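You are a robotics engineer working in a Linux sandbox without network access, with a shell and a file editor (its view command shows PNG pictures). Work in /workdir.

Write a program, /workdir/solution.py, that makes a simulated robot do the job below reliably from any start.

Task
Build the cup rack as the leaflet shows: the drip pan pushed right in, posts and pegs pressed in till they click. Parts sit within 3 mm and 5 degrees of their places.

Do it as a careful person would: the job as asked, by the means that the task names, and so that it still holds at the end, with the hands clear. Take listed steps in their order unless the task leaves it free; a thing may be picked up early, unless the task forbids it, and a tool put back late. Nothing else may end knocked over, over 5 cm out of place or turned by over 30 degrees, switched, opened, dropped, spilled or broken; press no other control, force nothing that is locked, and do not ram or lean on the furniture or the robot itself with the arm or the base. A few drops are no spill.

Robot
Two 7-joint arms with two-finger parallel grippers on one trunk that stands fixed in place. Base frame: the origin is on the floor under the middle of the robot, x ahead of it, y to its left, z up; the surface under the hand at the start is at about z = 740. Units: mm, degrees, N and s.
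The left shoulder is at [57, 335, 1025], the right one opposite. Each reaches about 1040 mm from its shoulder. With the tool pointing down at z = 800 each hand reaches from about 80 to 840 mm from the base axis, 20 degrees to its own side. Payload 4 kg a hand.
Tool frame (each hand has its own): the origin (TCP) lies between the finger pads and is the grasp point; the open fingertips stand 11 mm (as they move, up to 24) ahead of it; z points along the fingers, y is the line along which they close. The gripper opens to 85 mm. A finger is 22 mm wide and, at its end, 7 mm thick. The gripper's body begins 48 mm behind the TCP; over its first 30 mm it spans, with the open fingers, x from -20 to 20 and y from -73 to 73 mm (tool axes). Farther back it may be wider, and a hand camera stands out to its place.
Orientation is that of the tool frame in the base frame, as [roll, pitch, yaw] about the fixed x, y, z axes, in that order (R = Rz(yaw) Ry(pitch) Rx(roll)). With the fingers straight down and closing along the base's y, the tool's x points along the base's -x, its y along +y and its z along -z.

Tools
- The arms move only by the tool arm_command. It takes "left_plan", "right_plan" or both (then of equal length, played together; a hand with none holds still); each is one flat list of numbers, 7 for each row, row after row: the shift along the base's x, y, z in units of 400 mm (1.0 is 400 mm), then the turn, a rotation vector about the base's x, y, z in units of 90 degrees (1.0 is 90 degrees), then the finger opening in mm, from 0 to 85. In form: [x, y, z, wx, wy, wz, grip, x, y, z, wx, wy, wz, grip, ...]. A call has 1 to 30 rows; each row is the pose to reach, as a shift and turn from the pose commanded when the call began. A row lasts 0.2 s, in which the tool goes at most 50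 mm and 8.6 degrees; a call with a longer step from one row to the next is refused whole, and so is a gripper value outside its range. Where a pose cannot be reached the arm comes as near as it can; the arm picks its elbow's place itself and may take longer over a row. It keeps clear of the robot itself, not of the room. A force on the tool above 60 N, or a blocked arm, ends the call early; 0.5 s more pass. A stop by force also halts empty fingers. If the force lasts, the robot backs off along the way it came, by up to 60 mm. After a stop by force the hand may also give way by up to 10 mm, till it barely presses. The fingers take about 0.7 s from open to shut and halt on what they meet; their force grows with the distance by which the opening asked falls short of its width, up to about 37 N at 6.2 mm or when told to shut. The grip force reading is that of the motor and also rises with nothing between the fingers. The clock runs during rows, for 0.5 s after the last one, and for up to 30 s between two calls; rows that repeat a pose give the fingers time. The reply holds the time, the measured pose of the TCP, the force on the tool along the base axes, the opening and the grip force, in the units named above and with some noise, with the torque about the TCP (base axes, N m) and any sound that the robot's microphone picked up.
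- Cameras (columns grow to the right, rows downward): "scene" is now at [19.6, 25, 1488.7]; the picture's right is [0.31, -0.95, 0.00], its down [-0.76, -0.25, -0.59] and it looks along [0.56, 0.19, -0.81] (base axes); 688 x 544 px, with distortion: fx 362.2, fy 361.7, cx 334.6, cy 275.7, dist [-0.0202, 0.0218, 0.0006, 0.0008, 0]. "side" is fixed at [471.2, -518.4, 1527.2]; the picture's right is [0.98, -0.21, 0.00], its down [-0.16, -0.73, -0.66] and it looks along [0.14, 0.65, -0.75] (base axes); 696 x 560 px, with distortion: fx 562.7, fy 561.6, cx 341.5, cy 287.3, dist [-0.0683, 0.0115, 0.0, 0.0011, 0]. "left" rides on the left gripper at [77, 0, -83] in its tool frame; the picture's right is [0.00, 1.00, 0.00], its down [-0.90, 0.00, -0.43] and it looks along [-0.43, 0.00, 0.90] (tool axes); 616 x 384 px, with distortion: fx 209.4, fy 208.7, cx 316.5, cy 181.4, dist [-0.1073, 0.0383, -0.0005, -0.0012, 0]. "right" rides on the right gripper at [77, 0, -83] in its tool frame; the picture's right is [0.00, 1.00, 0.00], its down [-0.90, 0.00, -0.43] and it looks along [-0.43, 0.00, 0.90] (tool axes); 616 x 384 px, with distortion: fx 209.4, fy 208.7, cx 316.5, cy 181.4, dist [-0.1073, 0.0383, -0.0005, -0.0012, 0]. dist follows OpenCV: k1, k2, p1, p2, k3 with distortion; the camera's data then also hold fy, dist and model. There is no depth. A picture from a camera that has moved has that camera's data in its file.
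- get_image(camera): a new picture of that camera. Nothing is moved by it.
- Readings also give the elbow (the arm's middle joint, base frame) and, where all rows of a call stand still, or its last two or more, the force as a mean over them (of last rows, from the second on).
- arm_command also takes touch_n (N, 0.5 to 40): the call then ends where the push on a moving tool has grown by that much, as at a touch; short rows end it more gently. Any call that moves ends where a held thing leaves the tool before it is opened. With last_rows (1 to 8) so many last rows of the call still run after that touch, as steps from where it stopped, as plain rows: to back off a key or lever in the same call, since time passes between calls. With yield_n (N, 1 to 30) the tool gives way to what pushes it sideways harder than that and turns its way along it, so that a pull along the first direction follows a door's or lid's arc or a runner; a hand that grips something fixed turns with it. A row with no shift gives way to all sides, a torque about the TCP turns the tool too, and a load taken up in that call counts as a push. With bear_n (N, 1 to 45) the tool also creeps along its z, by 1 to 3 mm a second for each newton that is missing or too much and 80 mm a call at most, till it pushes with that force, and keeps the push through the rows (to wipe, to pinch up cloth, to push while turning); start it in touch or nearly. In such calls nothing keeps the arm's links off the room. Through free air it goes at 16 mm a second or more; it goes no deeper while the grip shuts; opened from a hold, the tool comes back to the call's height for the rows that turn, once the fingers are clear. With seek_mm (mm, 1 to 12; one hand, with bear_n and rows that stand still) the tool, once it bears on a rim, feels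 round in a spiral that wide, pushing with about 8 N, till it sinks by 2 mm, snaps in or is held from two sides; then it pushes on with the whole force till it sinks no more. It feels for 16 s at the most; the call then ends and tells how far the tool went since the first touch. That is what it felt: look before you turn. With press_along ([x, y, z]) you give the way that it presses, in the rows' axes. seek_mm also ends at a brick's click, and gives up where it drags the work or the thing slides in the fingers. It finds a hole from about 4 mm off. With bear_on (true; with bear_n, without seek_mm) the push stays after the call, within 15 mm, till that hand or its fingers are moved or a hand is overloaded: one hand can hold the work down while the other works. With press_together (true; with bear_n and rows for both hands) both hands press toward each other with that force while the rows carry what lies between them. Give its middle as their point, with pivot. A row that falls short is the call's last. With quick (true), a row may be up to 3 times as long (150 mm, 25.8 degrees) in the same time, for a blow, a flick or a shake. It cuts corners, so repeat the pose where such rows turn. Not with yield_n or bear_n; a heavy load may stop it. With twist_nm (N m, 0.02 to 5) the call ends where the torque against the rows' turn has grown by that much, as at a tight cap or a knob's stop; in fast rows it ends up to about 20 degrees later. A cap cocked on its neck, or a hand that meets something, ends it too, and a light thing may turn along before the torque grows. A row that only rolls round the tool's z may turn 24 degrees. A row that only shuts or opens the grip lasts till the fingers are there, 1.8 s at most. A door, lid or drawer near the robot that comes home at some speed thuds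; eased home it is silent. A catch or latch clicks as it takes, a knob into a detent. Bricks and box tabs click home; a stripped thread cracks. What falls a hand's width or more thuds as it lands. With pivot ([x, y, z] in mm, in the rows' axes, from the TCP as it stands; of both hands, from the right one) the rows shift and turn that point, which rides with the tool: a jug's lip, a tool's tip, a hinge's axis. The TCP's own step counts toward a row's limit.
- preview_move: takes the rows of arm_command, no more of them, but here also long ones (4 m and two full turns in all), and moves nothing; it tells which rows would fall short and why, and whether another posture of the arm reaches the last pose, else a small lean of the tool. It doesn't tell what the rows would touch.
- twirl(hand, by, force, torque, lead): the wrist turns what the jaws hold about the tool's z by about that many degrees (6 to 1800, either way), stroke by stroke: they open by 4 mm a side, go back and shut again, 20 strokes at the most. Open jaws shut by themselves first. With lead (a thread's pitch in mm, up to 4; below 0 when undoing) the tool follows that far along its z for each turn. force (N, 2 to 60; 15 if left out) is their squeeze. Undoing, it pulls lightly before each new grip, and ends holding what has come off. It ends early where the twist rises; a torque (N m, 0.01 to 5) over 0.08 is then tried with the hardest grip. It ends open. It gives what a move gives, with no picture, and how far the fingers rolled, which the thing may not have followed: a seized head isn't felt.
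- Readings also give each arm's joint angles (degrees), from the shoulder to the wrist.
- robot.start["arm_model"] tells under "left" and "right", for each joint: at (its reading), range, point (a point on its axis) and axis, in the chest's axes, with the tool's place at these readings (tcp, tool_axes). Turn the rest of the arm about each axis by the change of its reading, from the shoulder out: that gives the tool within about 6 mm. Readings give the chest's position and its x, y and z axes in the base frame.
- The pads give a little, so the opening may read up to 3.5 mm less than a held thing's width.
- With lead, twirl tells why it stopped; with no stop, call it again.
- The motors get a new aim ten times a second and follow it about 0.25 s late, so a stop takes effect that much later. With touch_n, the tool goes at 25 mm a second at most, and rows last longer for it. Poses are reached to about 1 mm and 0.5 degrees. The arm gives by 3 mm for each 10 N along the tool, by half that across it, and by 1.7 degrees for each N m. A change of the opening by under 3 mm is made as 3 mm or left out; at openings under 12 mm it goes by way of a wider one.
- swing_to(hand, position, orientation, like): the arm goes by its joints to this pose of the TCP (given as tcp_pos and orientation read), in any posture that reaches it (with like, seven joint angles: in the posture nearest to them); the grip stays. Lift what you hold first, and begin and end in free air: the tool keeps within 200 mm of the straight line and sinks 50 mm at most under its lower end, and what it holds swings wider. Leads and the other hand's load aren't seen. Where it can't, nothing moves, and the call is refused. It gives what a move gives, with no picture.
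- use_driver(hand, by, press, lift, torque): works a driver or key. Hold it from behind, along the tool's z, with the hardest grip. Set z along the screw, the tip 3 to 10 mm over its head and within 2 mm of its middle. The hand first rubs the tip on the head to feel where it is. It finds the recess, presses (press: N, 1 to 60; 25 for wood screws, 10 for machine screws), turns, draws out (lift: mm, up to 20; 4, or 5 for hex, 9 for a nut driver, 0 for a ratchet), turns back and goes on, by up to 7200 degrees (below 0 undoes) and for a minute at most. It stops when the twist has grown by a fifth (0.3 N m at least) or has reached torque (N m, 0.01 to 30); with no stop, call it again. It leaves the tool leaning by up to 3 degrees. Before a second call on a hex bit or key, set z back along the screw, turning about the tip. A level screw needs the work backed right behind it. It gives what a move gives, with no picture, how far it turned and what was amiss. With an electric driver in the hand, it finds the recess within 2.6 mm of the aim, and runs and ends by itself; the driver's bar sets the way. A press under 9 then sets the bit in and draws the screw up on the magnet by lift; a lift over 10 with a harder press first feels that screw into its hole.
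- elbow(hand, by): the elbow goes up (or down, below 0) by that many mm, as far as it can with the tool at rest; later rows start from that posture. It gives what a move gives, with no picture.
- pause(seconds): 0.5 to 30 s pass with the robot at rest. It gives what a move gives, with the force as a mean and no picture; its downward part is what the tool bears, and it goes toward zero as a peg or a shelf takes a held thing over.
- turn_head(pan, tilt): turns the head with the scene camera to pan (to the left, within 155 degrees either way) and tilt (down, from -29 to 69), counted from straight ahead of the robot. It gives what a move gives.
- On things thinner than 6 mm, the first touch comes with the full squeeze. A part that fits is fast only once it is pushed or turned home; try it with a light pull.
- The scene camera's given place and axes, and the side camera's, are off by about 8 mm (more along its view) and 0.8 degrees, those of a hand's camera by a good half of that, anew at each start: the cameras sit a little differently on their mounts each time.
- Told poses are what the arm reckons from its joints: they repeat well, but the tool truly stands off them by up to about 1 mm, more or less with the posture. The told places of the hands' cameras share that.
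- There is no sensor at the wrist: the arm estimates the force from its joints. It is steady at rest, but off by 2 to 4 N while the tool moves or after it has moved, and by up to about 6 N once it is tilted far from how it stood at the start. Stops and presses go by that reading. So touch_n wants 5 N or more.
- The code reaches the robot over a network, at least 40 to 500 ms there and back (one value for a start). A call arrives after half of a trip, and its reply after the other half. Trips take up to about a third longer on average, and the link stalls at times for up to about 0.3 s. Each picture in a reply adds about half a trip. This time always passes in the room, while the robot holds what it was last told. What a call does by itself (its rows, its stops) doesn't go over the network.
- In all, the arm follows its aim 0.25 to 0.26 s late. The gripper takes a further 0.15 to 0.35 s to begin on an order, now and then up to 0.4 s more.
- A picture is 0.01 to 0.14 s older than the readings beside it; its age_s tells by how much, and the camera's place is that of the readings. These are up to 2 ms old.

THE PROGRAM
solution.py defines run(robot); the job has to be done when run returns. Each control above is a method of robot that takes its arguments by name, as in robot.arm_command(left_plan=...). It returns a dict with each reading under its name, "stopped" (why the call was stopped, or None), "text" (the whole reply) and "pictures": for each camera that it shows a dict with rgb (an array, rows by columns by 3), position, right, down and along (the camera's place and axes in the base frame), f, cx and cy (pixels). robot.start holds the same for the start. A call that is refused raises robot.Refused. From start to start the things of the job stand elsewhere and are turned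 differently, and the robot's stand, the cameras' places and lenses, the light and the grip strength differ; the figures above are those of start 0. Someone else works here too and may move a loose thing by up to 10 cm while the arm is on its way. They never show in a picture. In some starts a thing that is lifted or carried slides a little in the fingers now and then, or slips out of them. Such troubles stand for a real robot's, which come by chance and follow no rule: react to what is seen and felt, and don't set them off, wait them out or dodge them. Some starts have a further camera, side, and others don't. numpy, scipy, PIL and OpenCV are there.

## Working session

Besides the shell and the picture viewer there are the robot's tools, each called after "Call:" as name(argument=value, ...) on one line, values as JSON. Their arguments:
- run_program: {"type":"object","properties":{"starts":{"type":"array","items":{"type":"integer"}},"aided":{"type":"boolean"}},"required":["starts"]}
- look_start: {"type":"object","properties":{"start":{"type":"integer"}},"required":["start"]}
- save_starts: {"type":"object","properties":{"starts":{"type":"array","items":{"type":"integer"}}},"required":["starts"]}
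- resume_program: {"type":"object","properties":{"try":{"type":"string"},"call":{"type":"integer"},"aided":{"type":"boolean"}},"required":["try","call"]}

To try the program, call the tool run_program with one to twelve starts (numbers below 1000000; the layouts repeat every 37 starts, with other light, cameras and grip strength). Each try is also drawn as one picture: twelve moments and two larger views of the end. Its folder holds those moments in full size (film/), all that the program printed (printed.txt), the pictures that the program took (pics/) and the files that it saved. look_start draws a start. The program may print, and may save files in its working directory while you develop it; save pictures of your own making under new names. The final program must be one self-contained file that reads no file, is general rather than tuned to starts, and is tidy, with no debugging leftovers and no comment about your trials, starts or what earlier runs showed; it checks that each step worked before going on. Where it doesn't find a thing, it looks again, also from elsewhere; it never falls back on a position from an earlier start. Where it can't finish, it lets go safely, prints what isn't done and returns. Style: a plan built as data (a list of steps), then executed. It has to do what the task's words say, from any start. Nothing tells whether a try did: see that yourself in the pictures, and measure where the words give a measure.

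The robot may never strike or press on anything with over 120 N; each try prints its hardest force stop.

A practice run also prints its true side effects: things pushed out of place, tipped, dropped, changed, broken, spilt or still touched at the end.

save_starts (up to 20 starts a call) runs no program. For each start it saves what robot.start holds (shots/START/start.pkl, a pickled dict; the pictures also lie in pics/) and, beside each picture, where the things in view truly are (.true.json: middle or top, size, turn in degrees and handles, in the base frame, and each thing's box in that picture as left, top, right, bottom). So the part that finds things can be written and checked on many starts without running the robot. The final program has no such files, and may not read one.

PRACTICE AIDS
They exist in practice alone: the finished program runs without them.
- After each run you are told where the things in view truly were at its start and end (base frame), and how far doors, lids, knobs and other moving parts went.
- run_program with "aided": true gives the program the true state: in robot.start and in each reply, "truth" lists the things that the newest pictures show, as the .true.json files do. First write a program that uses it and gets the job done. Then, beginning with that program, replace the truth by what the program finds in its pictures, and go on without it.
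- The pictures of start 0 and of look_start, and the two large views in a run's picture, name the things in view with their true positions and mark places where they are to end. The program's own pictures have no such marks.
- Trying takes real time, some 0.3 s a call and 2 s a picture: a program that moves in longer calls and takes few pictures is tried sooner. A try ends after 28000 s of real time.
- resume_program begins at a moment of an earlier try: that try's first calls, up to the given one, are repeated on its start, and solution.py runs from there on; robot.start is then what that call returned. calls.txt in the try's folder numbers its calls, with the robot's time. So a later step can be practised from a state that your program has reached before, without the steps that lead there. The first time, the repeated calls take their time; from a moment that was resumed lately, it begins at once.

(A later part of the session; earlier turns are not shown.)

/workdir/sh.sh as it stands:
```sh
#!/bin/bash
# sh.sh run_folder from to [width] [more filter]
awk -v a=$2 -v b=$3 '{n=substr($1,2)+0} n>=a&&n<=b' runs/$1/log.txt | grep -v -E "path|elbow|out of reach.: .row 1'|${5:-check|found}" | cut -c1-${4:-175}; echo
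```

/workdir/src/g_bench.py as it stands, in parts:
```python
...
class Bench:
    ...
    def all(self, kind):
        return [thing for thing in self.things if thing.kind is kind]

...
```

View /workdir/runs/033_start216/film.png

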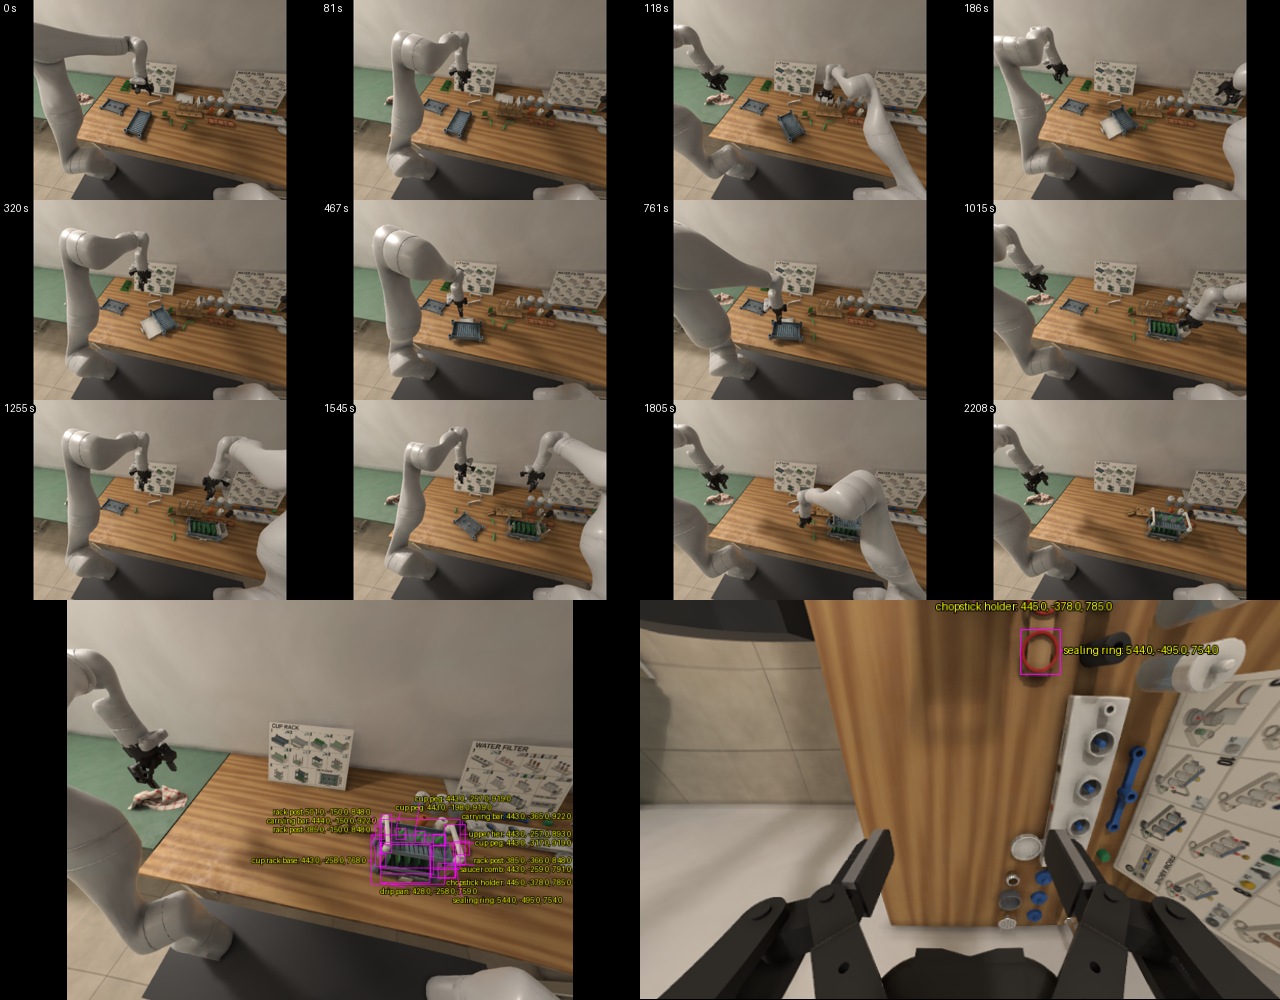

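```bash
cd /workdir && sed -n 26,95p runs/033_start216/calls.txt | awk '{printf "%s:%s:%s ", $1,$2,substr($4,1,3)}'; echo; ls runs/033_start216/pics | sort -n | sed -n 1,60p | tr '\n' ' ' | cut -c1-900; sed -n '/^def rest_places/,/^def shakiness/p' src/h_routes.py
```

```text
26:82.4:arm 27:86.7:arm 28:87.1:get 29:88.8:arm 30:91.8:arm 31:93.5:arm 32:94.8:arm 33:95.3:get 34:98.3:arm 35:98.7:get 36:101.8:arm 37:103.8:arm 38:105.8:arm 39:106.2:get 40:112.0:arm 41:116.2:arm 42:116.7:get 43:118.1:arm 44:121.3:arm 45:123.4:arm 46:124.8:arm 47:125.3:get 48:131.5:arm 49:132.0:get 50:134.7:arm 51:137.1:arm 52:137.6:get 53:139.1:arm 54:146.1:arm 55:147.7:arm 56:149.5:arm 57:149.9:get 58:156.5:arm 59:159.3:arm 60:162.7:arm 61:163.2:get 62:163.9:get 63:166.5:arm 64:167.0:get 65:167.8:get 66:171.6:arm 67:172.1:get 68:172.8:get 69:175.4:arm 70:176.0:get 71:176.7:get 72:180.6:arm 73:181.1:get 74:181.8:get 75:185.7:arm 76:186.2:get 77:186.9:get 78:189.9:arm 79:190.4:get 80:191.2:get 81:207.7:arm 82:209.1:arm 83:211.5:elb 84:218.8:arm 85:223.4:arm 86:224.0:get 87:226.6:elb 88:233.5:arm 89:238.2:arm 90:238.8:get 91:241.8:elb 92:245.3:arm 93:245.8:get 94:249.5:arm 95:250.1:get 
000_left.json 000_left.png 000_right.json 000_right.png 000_scene.json 000_scene.png 000_side.json 000_side.png 007_left.json 007_left.png 009_right.json 009_right.png 011_left.json 011_left.png 012_right.json 012_right.png 015_left.json 015_left.png 016_right.json 016_right.png 018_left.json 018_left.png 019_right.json 019_right.png 022_left.json 022_left.png 023_right.json 023_right.png 026_left.json 026_left.png 027_right.json 027_right.png 029_left.json 029_left.png 030_right.json 030_right.png 037_left.json 037_left.png 043_left.json 043_left.png 046_left.json 046_left.png 051_left.json 051_left.png 055_right.json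 055_right.png 062_right.json 062_right.png 065_right.json 065_right.png 068_right.json 068_right.png 075_right.json 075_right.png 080_left.json 080_left.png 081_right.json 081_right.png 084_left.json 084_left.png 
def rest_places(bench, thing, site=None):
    """Free places within easy reach where a part can be set down, turned every way; if given, off the rack's site."""
    free, inside = room_map(bench, [thing])
    if site is not None:
        free[footprint(BASE.model, site, 80) | footprint(HOLDER.model, site @ HOLDER_SEAT, 80)
             | footprint(PAN.model, site @ pose(PAN_WAY) @ PAN_SEAT, 35)] = 0
    places, chosen, rests = places_on_table(30, 30), [], list(thing.kind.relay_rests)
    if not thing.host and all(rest[2, :3] @ thing.pose[2, :3] < 0.9 for rest in rests):
        middle = apply(thing.pose, thing.kind.model.middle)
        rests.append(shifted(thing.pose, -np.r_[middle[:2], TABLE + height_over_table(thing, thing.pose)]))
    for rest in rests:
        points = plan_points(thing.kind.model, rest)
        room = np.minimum(least(free, points, places), least(inside, points, places) - 15)
        worth = np.minimum(room, 70) - np.linalg.norm(places[:, :2, 3] - [430, 0], axis=1) / 8
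        for same_yaw in np.split(np.arange(len(places)), 12):
            picked = []
            for k in same_yaw[np.argsort(-worth[same_yaw])]:
                if room[k] > 14 and len(picked) < 3 and all(gap(places[k], P)[0] > 110 for P in picked):
                    picked.append(places[k])
            chosen += [P @ rest for P in picked]
    return chosen


def lift_needed(arm, poses, heights, margin):
    """How much higher than each pose the hand, with its load, must be to keep a margin from everything."""
    body = [(hand_model(max(arm.opening, arm.grip)), np.eye(4))] + arm.carried(np.eye(4))
    points = np.vstack([apply(T, model.skin[::2]) for model, T in body]).astype(np.float32)
    grown = cv2.dilate(heights, np.ones((2 * round(0.7 * margin / CELL) + 1,) * 2))
    floor = TABLE + np.where(grown > 0, grown + margin, min(margin, SKIM))
    return np.array([(floor[cell_of(moved)] - moved[:, 2]).max() for moved in (apply(T, points) for T in poses)])


def profile(arm, goal, poses, from_start, to_goal, heights):
    """The heights for poses between here and goal: a load goes as low as it can, an empty hand stays up."""
    low = poses[:, 2, 3].copy()
    margins = np.array([2, 8, 14, 22])[np.digitize(np.minimum(from_start, to_goal), (14, 32, 56))]
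    for margin in set(margins):
        low[margins == margin] += lift_needed(arm, poses[margins == margin], heights, margin)
    for end, distance in ((arm.tool, from_start), (goal, to_goal)):
        descent = SLOPE * (distance - 16) if arm.load else distance - 130
        low = np.maximum(low, end[2, 3] - np.maximum(0, descent))
    return low if arm.load else np.maximum(low, poses[:, 2, 3])


def find_way(arm, goal, sweep, heights, inside):
    """The cheapest way over a grid of places, as (cost, rows of x, y and the share of the turn)."""
    ends = np.array([arm.tool[:2, 3], goal[:2, 3]])
    spots = np.vstack([ends, np.mgrid[150:950:30, -780:880:30].reshape(2, -1).T])
    apart = np.linalg.norm(spots[:, None] - ends, axis=2)
    near = apart.sum(axis=1) < norm(ends[0] - ends[1]) + 600
    spots, apart = spots[near], apart[near]
    shares = np.r_[0, 1, apart[2:, 0] / apart[2:].sum(axis=1)]
    poses = sweep(goal, shares)
    poses[:, :2, 3] = spots
    poses[:, 2, 3] = profile(arm, goal, poses, *apart.T, heights)
    toll = 1 + np.maximum(0, 8 - arm.postures(poses)[1]) ** 2 / 8
    if arm.load:
        corners = np.array([apply(T @ arm.hold, arm.load.kind.model.corners) for T in poses])
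        middles = cell_of(corners.mean(axis=1))
        toll += (corners[..., 2].min(axis=1) - TABLE) / 20 + cv2.blur(heights, (15, 15))[middles] / 5
        toll += np.maximum(0, 90 - inside[middles]) / 10
    a, b = KDTree(spots).query_pairs(70, output_type="ndarray").T
    costs = np.linalg.norm(poses[a, :3, 3] - poses[b, :3, 3], axis=1) * (toll[a] + toll[b]) / 2 + 1
    total, onward = dijkstra(coo_matrix((costs, (a, b)), (len(spots),) * 2), False, 1, True)
    chain = [0]
    while chain[-1] != 1:
        chain.append(onward[chain[-1]])
    return total[0], np.c_[spots, shares][chain]


def plan_path(arm, goal, bench):
    """Poses that lead to goal round or over everything in between, and by how much they overstrain the arm."""
    heights, inside = bench.heights(bench.riders(arm.load) if arm.load else ()), room_map(bench, ())[1]
    best = np.inf, None, None
    for sweep in (arm.level_sweep, arm.sweep):
        cost, way = find_way(arm, goal, sweep, heights, inside)
        counts = np.maximum(np.linalg.norm(np.diff(way[:, :2], axis=0), axis=1) / 12, np.abs(np.diff(way[:, 2])) * 50)
        way = np.vstack([np.linspace(a, b, int(n) + 1, False) for a, b, n in zip(way, way[1:], counts)] + [way[-1]])
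        poses = sweep(goal, way[:, 2])
        poses[:, :2, 3] = way[:, :2]
        gone = np.cumsum([0] + [max(4, norm(step)) for step in np.diff(way[:, :2], axis=0)])
        low = profile(arm, goal, poses, gone, gone[-1] - gone, heights)
        poses[:, 2, 3] = (low - SLOPE * np.maximum(0, np.abs(gone[:, None] - gone) - 20)).max(axis=1)
        strain = max(0, 3 - arm.postures(poses)[1].min())
        if cost + 500 * strain < best[0]:
            best = cost + 500 * strain, [arm.tool, *poses, goal], strain
        note("   path", cost, strain, gone[-1], poses[:, 2, 3].max())
        if strain == 0 and gone[-1] < 1.25 * gap(arm.tool, goal)[0] + 200:
            break
    return best[1:]


def way_from_under(bench, thing):
    """The sideways shift that a loose part needs, once it is raised a little, before it can go straight up."""
    points = np.vstack([apply(T, model.skin) for model, T in bench.near(thing.pose[:3, 3], [thing])] + [np.zeros(3)])

    def room(aside):
        shifts = [*np.linspace((0, 0, 12), aside + (0, 0, 12), 4), *(aside + (0, 0, up) for up in range(25, 150, 12))]
        return min(thing.kind.model.clearance(apply(inv(shifted(thing.pose, shift)), points)) for shift in shifts)

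    if room(np.zeros(3)) > -3:
        return np.zeros(3)
    shifts = [at(yaw=a)[:3, 0] * r for r in (0, 25, 50) for a in range(0, 360, 30)]
    return max(shifts, key=lambda aside: min(5, room(aside)))


def can_carry(bench, arm, thing, grip, place):
    """Whether the arm reaches all the way, were it to carry a part by this grip."""
    arm = copy.copy(arm)
    arm.load, arm.hold, arm.opening, arm.grip = thing, grip.hold, grip.width, 0
    arm.tool = shifted(thing.pose @ grip.pose, thing.lift)
    arm.joints = arm.postures([arm.tool])[0][0]
    return plan_path(arm, shifted(place @ inv(grip.hold), (0, 0, 16)), bench)[1] < 8


Leg = collections.namedtuple("Leg", "cost thing arm grip goal place")


def plan_leg(bench, arms, thing, goals, relay=True, skip=(), firm=False, spare=False):
    """The first leg of the easiest way to bring a part to one of the goals.

    A goal is a list of poses that the part passes through; a grip that is not firm stops after the
    second and leaves the rest to another. The leg ends at a goal (its number), or at a place where
    the part is set down to be taken by another grip or hand. With spare, the spare grips are tried too.
    """
    grips, cloud = thing.kind.grips, bench.cloud([*bench.riders(thing), *skip])
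    if spare:
        costs = hold_costs(arms, thing.kind.spare_grips, [thing.pose], cloud).reshape(len(arms), -1).min(axis=0)
        grips = grips + [thing.kind.spare_grips[k] for k in np.argsort(costs)[:60] if costs[k] < NO_WAY]
    take = hold_costs(arms, grips, [thing.pose], cloud)[0] + [thing.failures[arm, g] for arm in arms for g in grips]
    finish = hold_costs(arms, grips, [T for goal in goals for T in goal], cloud).reshape(len(goals), -1, len(take))
    regrip = NO_WAY if firm else 2 * RELAY * (finish.shape[1] > 2)
    finish = np.where([g.firm for g in grips] * len(arms), finish.max(axis=1), finish[:, :2].max(axis=1) + regrip)
    finish[:, [g not in thing.kind.grips for g in grips] * len(arms)] = NO_WAY
    onward, places = finish, []
    if relay and (take + finish).min() > RELAY:
        places = rest_places(bench, thing)
    if places:
        rest = hold_costs(arms, grips, places, cloud) + [[shakiness(thing, place)] for place in places]
        for _ in range(2):
            onward = np.vstack([finish, rest + RELAY + (rest + onward.min(axis=0)).min(axis=1, keepdims=True)])
    total, ends = take + onward, [goal[0] for goal in goals] + places
    for _ in range(12):
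        end, hold = np.unravel_index(total.argmin(), total.shape)
        arm, grip = arms[hold // len(grips)], grips[hold % len(grips)]
        if total[end, hold] >= NO_WAY or firm or can_carry(bench, arm, thing, grip, ends[end]):
            break
        total[:, hold] += 2 * RELAY
    if end < len(goals):
        return Leg(total[end, hold], thing, arm, grip, end, None)
    return Leg(total[end, hold], thing, arm, grip, None, ends[end])


def plan_nudge(bench, arms, thing):
    """A stroke of the shut fingers that shoves a hemmed-in part to where it can be gripped, or None."""
    model, loose = thing.kind.model, [thing] + [t for t in bench.all(thing.kind) if not t.host]
    every, others, fixed = (cloud[np.linalg.norm(cloud[:, :2] - thing.pose[:2, 3], axis=1) < 300]
                            for cloud in (bench.cloud(skip) for skip in ((), [thing], loose)))
    skin = apply(thing.pose, model.skin)
    best, least_cost = None, hold_costs(arms, thing.kind.grips, [thing.pose], others).min() - 100
    for angle in CHANCE.uniform(0, 15) + np.arange(0, 360, 15):
        way = at(yaw=angle)[:3, 0]
        places = [shifted(thing.pose, share * NUDGE * way) for share in (0, 0.3, 0.6, 1)]
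        rooms = [model.clearance(apply(inv(T), fixed)) for T in places]
        after = hold_costs(arms, thing.kind.grips, places[-1:], others).min() + CHANCE.uniform(0, 40)
        if min(rooms) < min(0, rooms[0]) - 2.5 or after > least_cost:
            continue
        for point in CHANCE.choice(skin, 40):
            ahead = skin[np.linalg.norm(np.cross(skin - point, way)[:, 2:], axis=1) < 6]
            point = point + way * ((ahead - point) @ way).min()
            tip = max(TABLE + 3, ahead[:, 2].min() + 2) if ahead[:, 2].max() > TABLE + 7 else TABLE + 0.5
            touch = at(*point[:2], tip + tip_reach(0), angle + 90 * CHANCE.integers(4)) @ DOWN
            stroke = np.array([shifted(touch, by * way) for by in (-18, 0, NUDGE - 9)])
            room = room_cost(stroke[0], 0, every) + max(room_cost(T, 0, fixed) for T in stroke)
            for arm in arms:
                cost = after + room / 3 + reach_costs(arm, stroke).max() if room < 400 else NO_WAY
                if cost < least_cost:
                    best, least_cost = (arm, stroke[0], stroke[-1]), cost
    return best


def small_parts(bench):
    return [thing for thing in bench.things if thing.kind in (PEG, BAR) and not thing.host]


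def crowding(points, sites):
    """The cost of a small part at these points, for a rack at each site: by the rack, or in the pan's lane."""
    points = ((points - sites[:, None, :3, 3]) @ sites[:, :3, :3])[..., :2]
    rack, lane = (np.linalg.norm(np.maximum(0, np.abs(points - middle) - half), axis=2).min(axis=1)
                  for middle, half in (((13, 0), (133, 70)), ((0, -145), (87, 70))))
    return np.maximum(0, 85 - rack) ** 2 / 40 + np.maximum(0, 32 - lane) ** 2 / 10


def rack_sites(bench, arms, count=6):
    """The best places for the base as (cost, pose): free, with room for the pan, and within reach."""
    base = bench.all(BASE)[0]
    places = np.vstack([places_on_table(20, 10), base.pose[None]])
    free, inside = room_map(bench, bench.group(base) + small_parts(bench))
    body = np.vstack([plan_points(BASE.model), plan_points(HOLDER.model, HOLDER_SEAT)])
    lane = plan_points(PAN.model, pose(PAN_WAY) @ PAN_SEAT)
    tab = (pose(PAN_WAY) @ PAN_SEAT @ at(y=-67))[None, :3, 3]

    def reach(arm, points):
        distance = np.linalg.norm(points @ places[:, :2, :3].transpose(0, 2, 1) + places[:, None, :2, 3]
                                  - arm.pivots[1, :2], axis=2)
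        return (np.maximum(0, np.maximum(distance - 660, 320 - distance)).max(axis=1) / 20) ** 2

    edge = least(inside, body[::3], places)
    cost = np.where(edge < 25, NO_WAY, np.maximum(0, 100 - edge) ** 2 / 160)
    cost += np.maximum(0, 30 - least(inside, lane[::5], places)) / 3
    for points, wanted in ((body, 32), (lane, 24)):
        room = least(free, points, places)
        cost += np.where(room < 10, NO_WAY, np.maximum(0, wanted - room) ** 2 / 15)
    for thing in small_parts(bench):
        cost += np.minimum(CLEARING, crowding(apply(thing.pose, thing.kind.model.corners[::4]), places))
    cost += np.maximum(0, 260 - (places @ np.r_[tab[0], 1])[:, 0]) ** 2 / 200
    corners = np.c_[CORNERS, [0] * 4]
    for kind, points in ((PAN, tab), (HOLDER, HOLDER_SEAT[None, :3, 3]), (POST, corners), (TIER, np.zeros((1, 3)))):
        for thing in bench.all(kind)[:1]:
            nearest = min(arms, key=lambda arm: norm(thing.pose[:2, 3] - arm.pivots[1, :2]))
            cost += reach(nearest, points)
    cost[:-1] += 10
    best = []
    for k in np.argsort(cost)[:400]:
        if cost[k] < NO_WAY and len(best) < count and all(np.dot(gap(places[k], P), (1, 2)) > 50 for _, P in best):
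            best.append((cost[k], places[k]))
    return best
```

```bash
cd /workdir && python3 - <<'E'
import cv2,numpy as np
d='runs/033_start216/pics/'
ims=[cv2.imread(d+n+'.png') for n in ('051_left','065_right','068_right','075_right')]
for i,n in zip(ims,('051','065','068','075')): cv2.putText(i,n,(5,20),0,.7,(0,255,255),2)
cv2.imwrite('v/a.png',np.vstack([np.hstack(ims[:2]),np.hstack(ims[2:])]))
E
```

```text
(no output)
```

View /workdir/v/a.png

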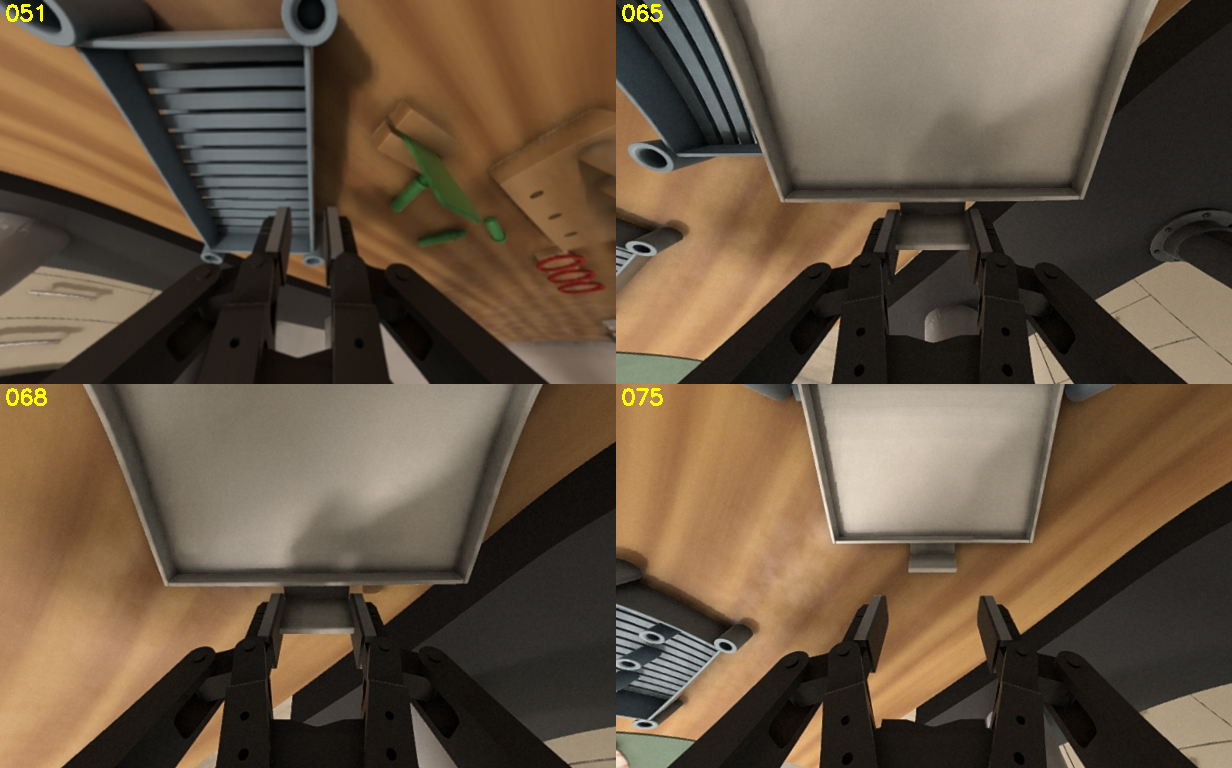

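```bash
cd /workdir && for d in runs/0{26,29,30,31}_*; do awk -v d=$(basename $d) '/ leg drip pan/{leg=$0; sub(/.* leg drip pan /,"",leg)} /seated drip pan|SETBACK the (base|drip)/{m=$0; sub(/^#[0-9]+ [0-9]+s /,"",m); if (leg!="") print d, $1, leg, "=>", m; leg=""}' $d/log.txt; done | sed -E 's/seated drip pan//; s/\.[0-9]{2} / /g' | cut -c1-135
```

```text
026_start19 #87 57 left [-85.3 -1.1 30.4] 16 None => SETBACK the drip pan has slipped out of the fingers
026_start19 #168 8 left [-0.0 -70.7 34.0] 16 0 =>  0 [-0.0 -0.3 0.2] 0.70
026_start20 #104 16 right [0.0 -67.0 31.8] 0 0 =>  0 [0.2 -0.3 0.1] 0.34
026_start49 #70 8 left [0.0 -70.7 34.0] 16 0 =>  0 [1.1 -0.5 -0.1] 0.35
026_start51 #84 16 left [0.0 -67.0 31.8] 0 0 =>  0 [0.3 -0.3 0.2] 0.24
026_start58 #83 6 left [-0.0 -70.7 34.0] 16 0 =>  0 [-0.2 -0.1 0.1] 0.61
026_start61 #57 75 right [0.0 -67.0 40.4] 0 0 =>  0 [0.4 0.0 0.1] 0.22
026_start62 #54 16 right [0.0 -67.0 31.8] 0 0 =>  0 [-0.3 -0.6 0.0] 0.30
026_start64 #98 42 right [0.0 -67.0 31.8] 0 0 =>  0 [-1.0 -0.2 0.0] 0.36
026_start65 #69 16 right [0.0 -67.0 31.8] 0 0 =>  0 [0.1 -0.1 0.1] 0.13
026_start67 #55 39 right [0.0 -67.0 31.8] 0 0 =>  0 [-0.2 -0.2 0.1] 0.12
029_start74 #57 62 right [0.0 -67.0 31.8] 0 0 =>  0 [-0.4 -0.3 -0.2] 0.33
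029_start75 #99 16 right [0.0 -70.7 34.0] 16 0 =>  0 [0.8 -0.4 0.1] 0.44
029_start76 #115 14 right [-0.0 -70.7 34.0] 16 0 =>  0 [0.5 0.0 0.1] 0.86
029_start77 #84 16 right [0.0 -67.0 31.8] 0 0 =>  0 [1.1 -0.2 0.1] 0.35
029_start78 #75 35 right [0.0 -67.0 31.8] 0 0 =>  0 [-0.7 -0.3 0.0] 0.34
029_start79 #70 16 right [0.0 -67.0 31.8] 0 0 =>  0 [0.1 -0.2 0.0] 0.33
029_start80 #98 16 right [0.0 -67.0 31.8] 0 0 =>  0 [-1.0 -0.3 0.0] 0.27
029_start81 #86 16 right [0.0 -67.0 31.8] 0 0 =>  0 [0.1 -0.5 0.0] 0.09
029_start82 #86 21 right [0.0 -67.0 31.8] 0 0 =>  0 [0.5 -0.3 0.0] 0.40
029_start83 #101 16 left [0.0 -67.0 31.8] 0 0 =>  0 [0.4 -0.6 0.1] 0.21
030_start100 #56 56 right [5.6 -67.0 42.5] 16 0 =>  0 [0.7 -0.2 0.0] 0.35
030_start84 #70 11 left [0.0 -70.7 34.0] 16 0 =>  0 [-0.4 -0.3 0.0] 0.13
030_start85 #72 16 right [0.0 -67.0 31.8] 0 0 =>  0 [-1.4 -0.3 0.3] 0.36
030_start87 #76 6 left [0.0 -70.7 34.0] 16 0 =>  0 [-0.8 -0.5 -0.0] 0.21
030_start89 #72 16 right [0.0 -67.0 31.8] 0 0 =>  0 [1.2 -0.3 0.0] 0.42
030_start90 #90 16 right [0.0 -67.0 31.8] 0 0 =>  0 [-0.2 -0.2 0.0] 0.38
030_start91 #59 19 left [0.0 -75.2 34.2] 32 0 =>  0 [-1.1 -0.0 0.0] 0.24
030_start92 #83 6 left [-0.0 -70.7 34.0] 16 0 =>  0 [0.2 -0.1 0.2] 0.44
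030_start96 #61 17 right [0.0 -67.0 31.8] 0 0 =>  0 [1.2 -0.3 0.0] 0.38
030_start97 #80 17 right [0.0 -67.0 31.8] 0 0 =>  0 [0.8 -0.6 -0.0] 0.07
031_start103 #72 16 right [0.0 -67.0 31.8] 0 0 =>  0 [-0.7 -0.2 -0.1] 0.72
031_start105 #58 17 right [0.0 -67.0 31.8] 0 0 =>  0 [-0.3 -0.2 0.1] 0.28
031_start106 #56 16 right [0.0 -67.0 31.8] 0 0 =>  0 [1.3 -0.1 -0.0] 0.30
031_start107 #109 16 right [0.0 -67.0 31.8] 0 0 => SETBACK the base is not where it was
031_start107 #194 7 left [-0.0 -70.7 34.0] 18 0 =>  0 [0.5 -0.1 0.3] 0.35
031_start108 #59 19 right [0.0 -67.0 31.8] 0 0 =>  0 [0.5 -0.2 0.0] 0.37
031_start109 #62 16 right [0.0 -67.0 31.8] 0 0 =>  0 [0.9 -0.1 0.0] 0.32
031_start110 #78 16 left [0.0 -67.0 31.8] 0 0 =>  0 [-0.9 -0.3 0.1] 0.16
031_start129 #72 16 right [0.0 -67.0 31.8] 0 0 =>  0 [-0.2 -0.2 0.0] 0.19
031_start86 #72 8 left [0.0 -70.7 34.0] 16 0 =>  0 [1.0 -0.5 -0.1] 0.22
031_start92 #71 16 right [0.0 -67.0 31.8] 0 0 =>  0 [-1.3 -0.2 0.1] 0.30
```

```bash
cd /workdir && ./sh.sh 031_start107 88 112 150; python3 - <<'E'
import cv2,numpy as np,glob
rows=[]
for run in ('032_start207','033_start210','033_start212'):
    calls=[l.split() for l in open(f'runs/{run}/calls.txt')]
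    gets=[(int(c[0]),float(c[1])) for c in calls if c[3]=='get_image']
    pics=[p for p in sorted(glob.glob(f'runs/{run}/pics/*.png'),key=lambda p:int(p.split('/')[-1].split('_')[0])) if '/000_' not in p]
    # second survey: 14 pictures in pairs
    k=next(i for i in range(15,len(gets)-6) if all(gets[i+2*j+1][0]-gets[i+2*j][0]==1 for j in range(3)))
    print(run,len(gets),len(pics),gets[k-4:k+1])
    ims=[cv2.resize(cv2.imread(p),(440,274)) for p in pics[k-3:k]]
    for i,p in zip(ims,pics[k-3:k]): cv2.putText(i,run[-3:]+' '+p.split('/')[-1],(5,20),0,.6,(0,255,255),2)
    rows.append(np.hstack(ims))
cv2.imwrite('v/a.png',np.vstack(rows))
E
```

```text
#89 180s locate drip pan 0.86 [0.2 0.4 -0.0 -0.0 -0.0 0.1]
#89 180s leg drip pan 16.83 right [0.0 -67.0 31.8] 0.00 0
#91 187s travel left [440.0 620.0 1040.0] (0.60 0.28) [-35.7 23.8 3.1 77.3 -1.4 79.1 129.0]
#92 192s travel right [383.5 -111.5 831.8] (0.61 0.26) [23.3 29.9 -14.3 114.2 11.6 37.1 14.8]
#93 192s locate drip pan 0.82 [0.9 -2.5 -0.0 0.0 -0.0 -0.1]
#95 196s lower [0.2 0.5 -0.5] [1.7 -0.4 -0.9]
#96 198s grip 40.00 [1.4 -0.5 1.5] 23.80
#98 199s hold drip pan 0.67 0 0.67 [-0.3 0.1 -0.4] [0.0 -0.0 -0.1] 40.00
#98 199s       true-est [-0.7 1.8 -0.2] tilt 0/0.3 yaw 0.1
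#98 199s vantage 30.85 511.15
#99 202s travel right [396.7 148.0 857.9] (0.78 0.37) [39.9 51.0 -31.1 69.8 26.1 66.2 58.3]
#100 202s hold drip pan 0.67 0 0.67 [-0.1 0.1 -0.1] [-0.0 -0.0 -0.0] 40.00
#100 202s       true-est [-1.9 1.1 -0.1] tilt 0/0.3 yaw -0.3
#100 202s locate base 0.77 [1.4 -0.4 0.0 0.0 0.0 -0.0]
#102 206s travel right [284.9 260.8 804.4] (1.56 0.48) [63.0 57.4 -13.9 60.6 12.9 62.9 54.0]
#103 208s lower [-1.1 0.6 -0.7] [1.9 -1.6 0.5]
#104 208s hold drip pan 0.49 1 0.61 [0.7 0.2 0.4] [0.8 0.6 -0.4] 40.00
#104 208s       true-est [-2.6 0.4 -4.0] tilt 3/0.7 yaw -0.5
#106 217s lower [-0.8 -0.6 0.2] [1.9 0.6 -2.7]
#106 217s enter -0.04 [0.0 0.0 0.0] [1.9 0.6 -2.7] False
#106 217s press [1.9 0.6 -2.7] False
#109 220s locate base 0.20 [0.3 -0.1 -0.0 0.0 0.0 -0.1]
#109 220s SETBACK the base is not where it was
#110 224s travel right [380.0 -230.0 1010.0] (1.53 0.30) [-26.9 11.2 -51.3 105.9 9.1 67.2 152.6]

032_start207 132 132 [(185, 348.5), (191, 357.6), (195, 368.1), (200, 373.8), (202, 378.8)]
033_start210 129 129 [(20, 22.4), (22, 24.7), (23, 24.9), (30, 69.0), (33, 75.7)]
033_start212 162 162 [(63, 130.8), (67, 143.2), (71, 147.9), (77, 164.2), (83, 181.9)]
```

View /workdir/v/a.png

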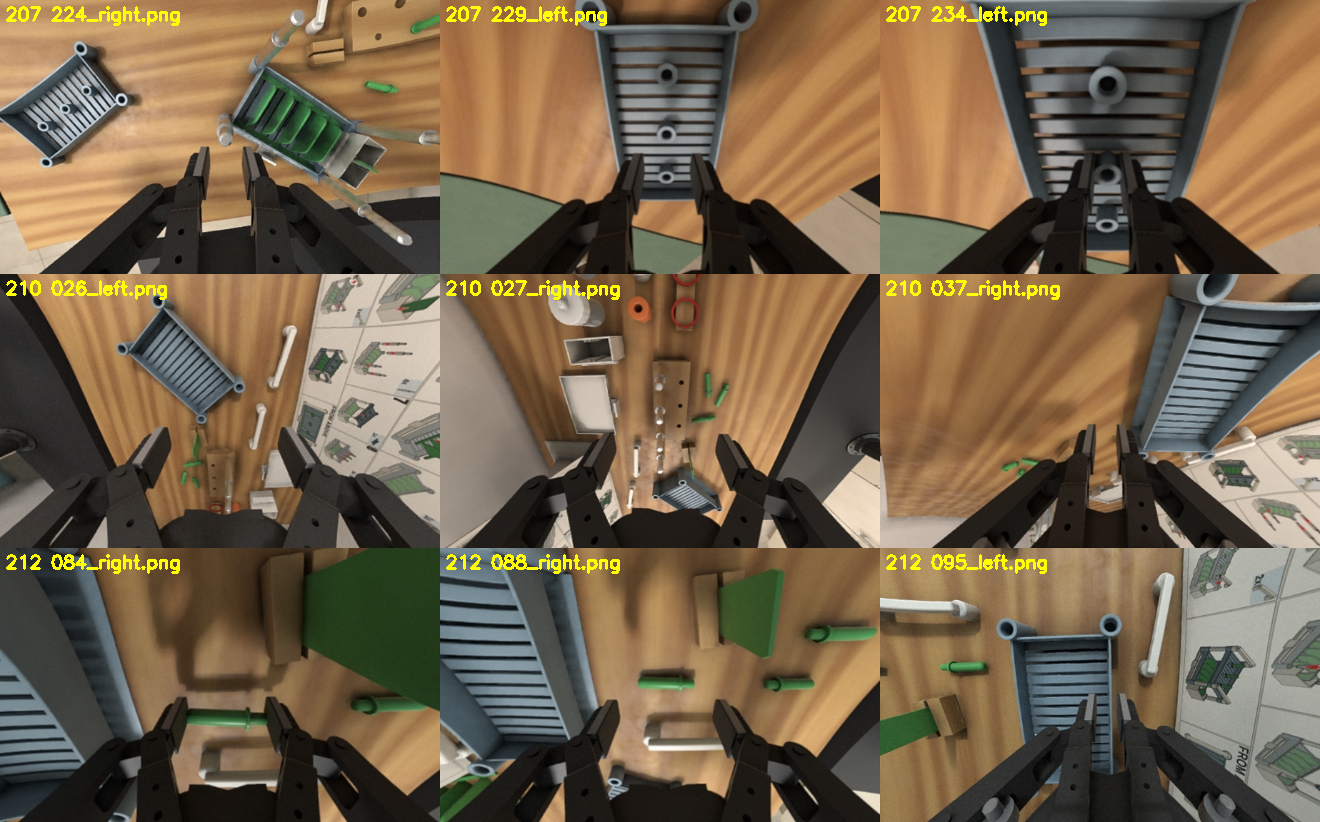

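```bash
cd /workdir && python3 - <<'E'
import cv2,numpy as np,glob
run='033_start216'
calls=[l.split() for l in open(f'runs/{run}/calls.txt')]
gets=[(int(c[0]),float(c[1])) for c in calls if c[3]=='get_image']
pics=[p for p in sorted(glob.glob(f'runs/{run}/pics/*.png'),key=lambda p:int(p.split('/')[-1].split('_')[0])) if '/000_' not in p]
sel=[(g,p) for g,p in zip(gets,pics) if 975<g[1]<1230]
print(len(sel))
ims=[]
for g,p in sel[:30]:
    i=cv2.resize(cv2.imread(p),(264,165),interpolation=cv2.INTER_AREA); cv2.putText(i,f"{g[0]} {g[1]:.0f}s",(3,14),0,.5,(0,255,255),1); ims.append(i)
while len(ims)%5: ims.append(0*ims[0])
cv2.imwrite('v/a.png',np.vstack([np.hstack(ims[k:k+5]) for k in range(0,len(ims),5)]))
E
cat x_resume.py | head -50; cat x_drop.py | head -40
```

```text
44

# development only: takes up an earlier try's bench
_winit = Worker.__init__
def _winit2(self, robot):
    import pickle
    st = pickle.load(open(f"/workdir/shots/{RES_START}/start.pkl", "rb"))
    now = dict(robot.start); robot.start = st
    _winit(self, robot)
    ths, top, clutter, vs = pickle.load(open(RES_BENCH, "rb"))
    KINDS = {k.name: k for k in globals().values() if isinstance(k, Kind)}
    b = self.bench; b.top, b.clutter = top, clutter
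    b.things = [Thing(KINDS[k], T) for k, T, h in ths]
    for t, (k, T, h) in zip(b.things, ths): t.host = b.things[h] if h is not None else None
    for t in b.things:
        for step in PLAN:
            if step.kind is t.kind and not any(u.step is step for u in b.things) and not t.step:
                if step.host is None: t.step, t.home = step, True
                elif t.host and t.host.kind is step.host:
                    for tw in t.kind.twins:
                        g = gap(t.host.pose @ step.seat @ tw, t.pose)
                        if g[0] < 5 and g[1] < 16:
                            t.step, t.home, t.seat = step, True, step.seat @ tw; t.way_out = t.seat[:3, :3].T @ step.way
    for arm in self.arms:
        arm.read(now)
        num, name, cam, tool, op, wood = [v for v in vs if v[1] == arm.name][0]
        arm.mount_error, arm.wood = inv(arm.mount) @ inv(tool) @ cam, wood
        arm.look()
    b.missing = [Thing(KINDS[k], at(*p)) for k, p in RES_MISSING]
    note("resumed", [s.kind.name for s in PLAN if not self.is_done(s)])
Worker.__init__ = _winit2
RES_START, RES_BENCH, RES_MISSING = 12, "/workdir/runs/024_start12/bench212.pkl", [("carrying bar", (332, 278, 860, 60))]

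# development only: lets go of loads on purpose
_follow = follow
_DROP = dict(rng=None, n=0, last=None)
def follow(paths, **options):
    arm, poses = next(iter(paths.items()))
    if _DROP["rng"] is None: _DROP["rng"] = np.random.default_rng(int(abs(arm.robot.start["left_tcp_pos"][0] * 10 + arm.robot.start["right_tcp_pos"][1] * 1000)) + SEED)
    rng = _DROP["rng"]
    if len(paths) == 1 and arm.load and not options and len(poses) > 1 and arm.grip == 0 and not arm.load.host and _DROP["n"] < MOST:
        if rng.random() < RATE.get(arm.load.kind, 0.1) * len(poses) / 28 / (1 + 3 * (_DROP["last"] is arm.load.kind)):
            k = rng.integers(1, len(poses) + 1)
            _follow({arm: poses[:k]})
            arm.grip = min(85, arm.opening + 14); _follow({arm: [arm.tool] * 2}); arm.grip = 0; _follow({arm: [arm.tool]})
            arm.slipped = True; arm.reply["stopped"] = "injected"; _DROP["n"] += 1; _DROP["last"] = arm.load.kind
            return False
    return _follow(paths, **options)
SEED, MOST = 1, 7
RATE = {BASE: .1, PAN: .1, COMB: .3, HOLDER: .5, DIVIDER: .8, POST: .35, TIER: .6, PEG: .3, BAR: .9}
```

View /workdir/v/a.png

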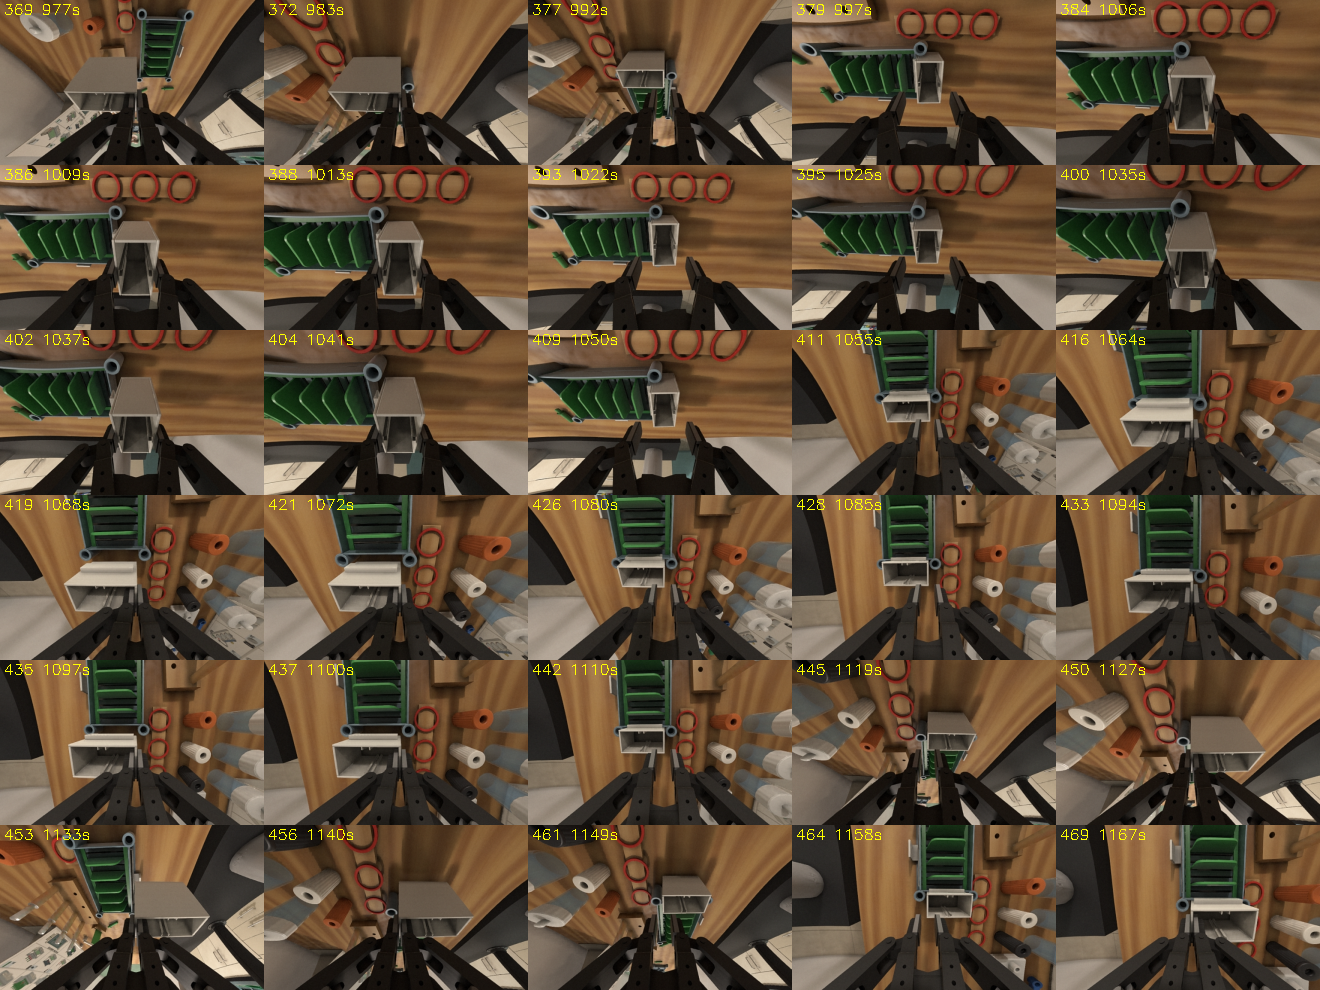

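```bash
cd /workdir && grep -n "class Arm" -A48 src/d_arm.py | cut -d- -f2- | cut -c1-130; grep -n "def look" -A22 src/d_arm.py | cut -d- -f2-; grep -n "^def calibrate" -A26 src/*.py | cut -d- -f3-; grep -n "def src" -A8 dev.py; grep -n "def loadpic" -A6 dev.py
```

```text
31:class Arm:
    def __init__(self, robot, name):
        self.robot, self.name = robot, name
        self.side = 1 if name == "left" else -1
        start, model = robot.start, robot.start["arm_model"][name]
        chest = pose(start["chest position"])
        chest[:3, :3] = np.transpose(start["chest axes"])
        self.zero = np.array(model["at"], float)
        self.pivots = apply(chest, model["point"])
        self.axes = unit(np.array(model["axis"]) @ chest[:3, :3].T)
        tool_turn = Rotation.from_matrix(np.transpose(model["tool_axes"])).as_rotvec(degrees=True)
        self.zero_tool = chest @ pose(model["tcp"], tool_turn)
        self.hand_length = norm(self.zero_tool[:3, 3] - self.pivots[5])
        self.length = norm(self.pivots[3] - self.pivots[1]) + norm(self.pivots[5] - self.pivots[3])
        self.grip = FULL_OPENING
        self.load, self.hold = None, None       # the thing in the fingers, and its pose in the tool frame
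        self.clicked = self.slipped = False     # since they were last cleared
        self.read(start)
        self.mount = inv(self.tool) @ View(start["pictures"][name]).told
        self.mount_error = np.eye(4)            # how the camera truly sits, relative to its told place
        self.wood = self.last_view = None       # the table's colour in this camera, and its newest picture

    def read(self, reply):
        self.reply = reply
        self.tool = pose(reply[self.name + "_tcp_pos"])
        self.tool[:3, :3] = Rotation.from_euler("xyz", reply[self.name + "_orientation"], degrees=True).as_matrix()
        self.joints = np.array(reply[self.name + "_joint angles"], float)
        self.opening = float(reply[self.name + "_opening"])
        self.clicked |= "snap" in str(reply.get("heard"))
        self.slipped |= "left the tool" in str(reply.get("stopped"))

    # Kinematics, for many postures at once

    def forward(self, joints):
        """Tool poses, and the pivots and axes of the joints."""
        T = np.tile(np.eye(4), (len(joints), 1, 1))
        pivots, axes = [], []
        for pivot, axis, angle in zip(self.pivots, self.axes, (joints - self.zero).T):
            pivots.append(T[:, :3, :3] @ pivot + T[:, :3, 3])
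            axes.append(T[:, :3, :3] @ axis)
            T[:, :3, :3] = T[:, :3, :3] @ Rotation.from_rotvec(np.outer(angle, axis), degrees=True).as_matrix()
            T[:, :3, 3] = pivots[-1] - T[:, :3, :3] @ pivot
        return T @ self.zero_tool, np.stack(pivots, axis=1), np.stack(axes, axis=1)

    def postures(self, tools):
        """Joint angles (elbow up) for tool poses, and by how many degrees each clears its limits."""
        tools, free = np.array(tools), [0, 1, 3, 4, 5]
        joints = np.tile(EASY_POSTURE, (len(tools), 1))
        for _ in range(22):
157:    def look(self):
        view = View(self.robot.get_image(camera=self.name)["pictures"][self.name], opening=self.opening)
        view.arm, view.tool = self, view.told @ inv(self.mount)
        view.camera = view.told @ self.mount_error
        self.last_view = view
        return view

    def preview(self, tool):
        """A stand-in for the picture that the hand would take at this pose."""
        view = copy.copy(self.last_view)
        view.tool, view.camera, view.opening = tool, tool @ self.mount @ self.mount_error, self.opening
        return view

    def carried(self, tool):
        return [(self.load.kind.model, tool @ self.hold)] if self.load else []


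def follow(paths, **options):
    """Plays a list of poses for each arm. Tells whether nothing stopped them."""
    robot = next(iter(paths)).robot
    while all(paths.values()):
        paths = {arm: between(arm.tool, poses[0])[:-1] + poses for arm, poses in paths.items()}
        length, count = max(map(len, paths.values())), 1
src/f_search.py:153:def calibrate(views, things, reaches):
    """Finds how each hand's camera sits on its mount, from (model, pose) of things on the table."""
    arms = list({view.arm: 0 for view in views})
    pairs = [(view, k) for k, (model, T) in enumerate(things) for arm in arms
             for view in best_views([view for view in views if view.arm is arm], model, T, 7)]

    def mount_error(x, arm):
        i = 6 * arms.index(arm)
        return arm.mount_error @ pose(x[i:i + 3], x[i + 3:i + 6])

    def scene(x):
        errors = {arm: mount_error(x, arm) for arm in arms}
        poses = [shifted(turned(T, (0, 0, yaw)), (dx, dy, 0))
                 for (_, T), (dx, dy, yaw) in zip(things, x[6 * len(arms):].reshape(-1, 3))]
        return [(view, view.told @ errors[view.arm], things[k][0], poses[k]) for view, k in pairs]

    x = adjust(scene, [4, 4, 4, 0.5, 0.5, 0.5] * len(arms) + [8, 8, 5] * len(things), reaches)[0]
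    for arm in arms:
        arm.mount_error = mount_error(x, arm)
    for view in views:
        view.camera = view.told @ view.arm.mount_error


def best_views(views, model, T, count):
    """The pictures in which a model shows largest and least hidden."""
    points, worth = apply(T, model.corners[::3]), []
    for view in views:
3:def src(*names):
4-    g = {}
5-    for n in names: exec(compile(open(f'/workdir/src/{n}.py').read(), n, 'exec'), g)
6-    return g
7-def loadpic(f):
8-    f = f[:-4] if f.endswith('.png') else f
9-    c = json.load(open(f+'.json'))
10-    for k in ('position','right','down','along','dist'): c[k]=np.array(c[k],float)
11-    c['rgb']=cv2.imread(f+'.png')[:,:,::-1].copy()
7:def loadpic(f):
8-    f = f[:-4] if f.endswith('.png') else f
9-    c = json.load(open(f+'.json'))
10-    for k in ('position','right','down','along','dist'): c[k]=np.array(c[k],float)
11-    c['rgb']=cv2.imread(f+'.png')[:,:,::-1].copy()
12-    return c
13-def tile(ims, cols):
```

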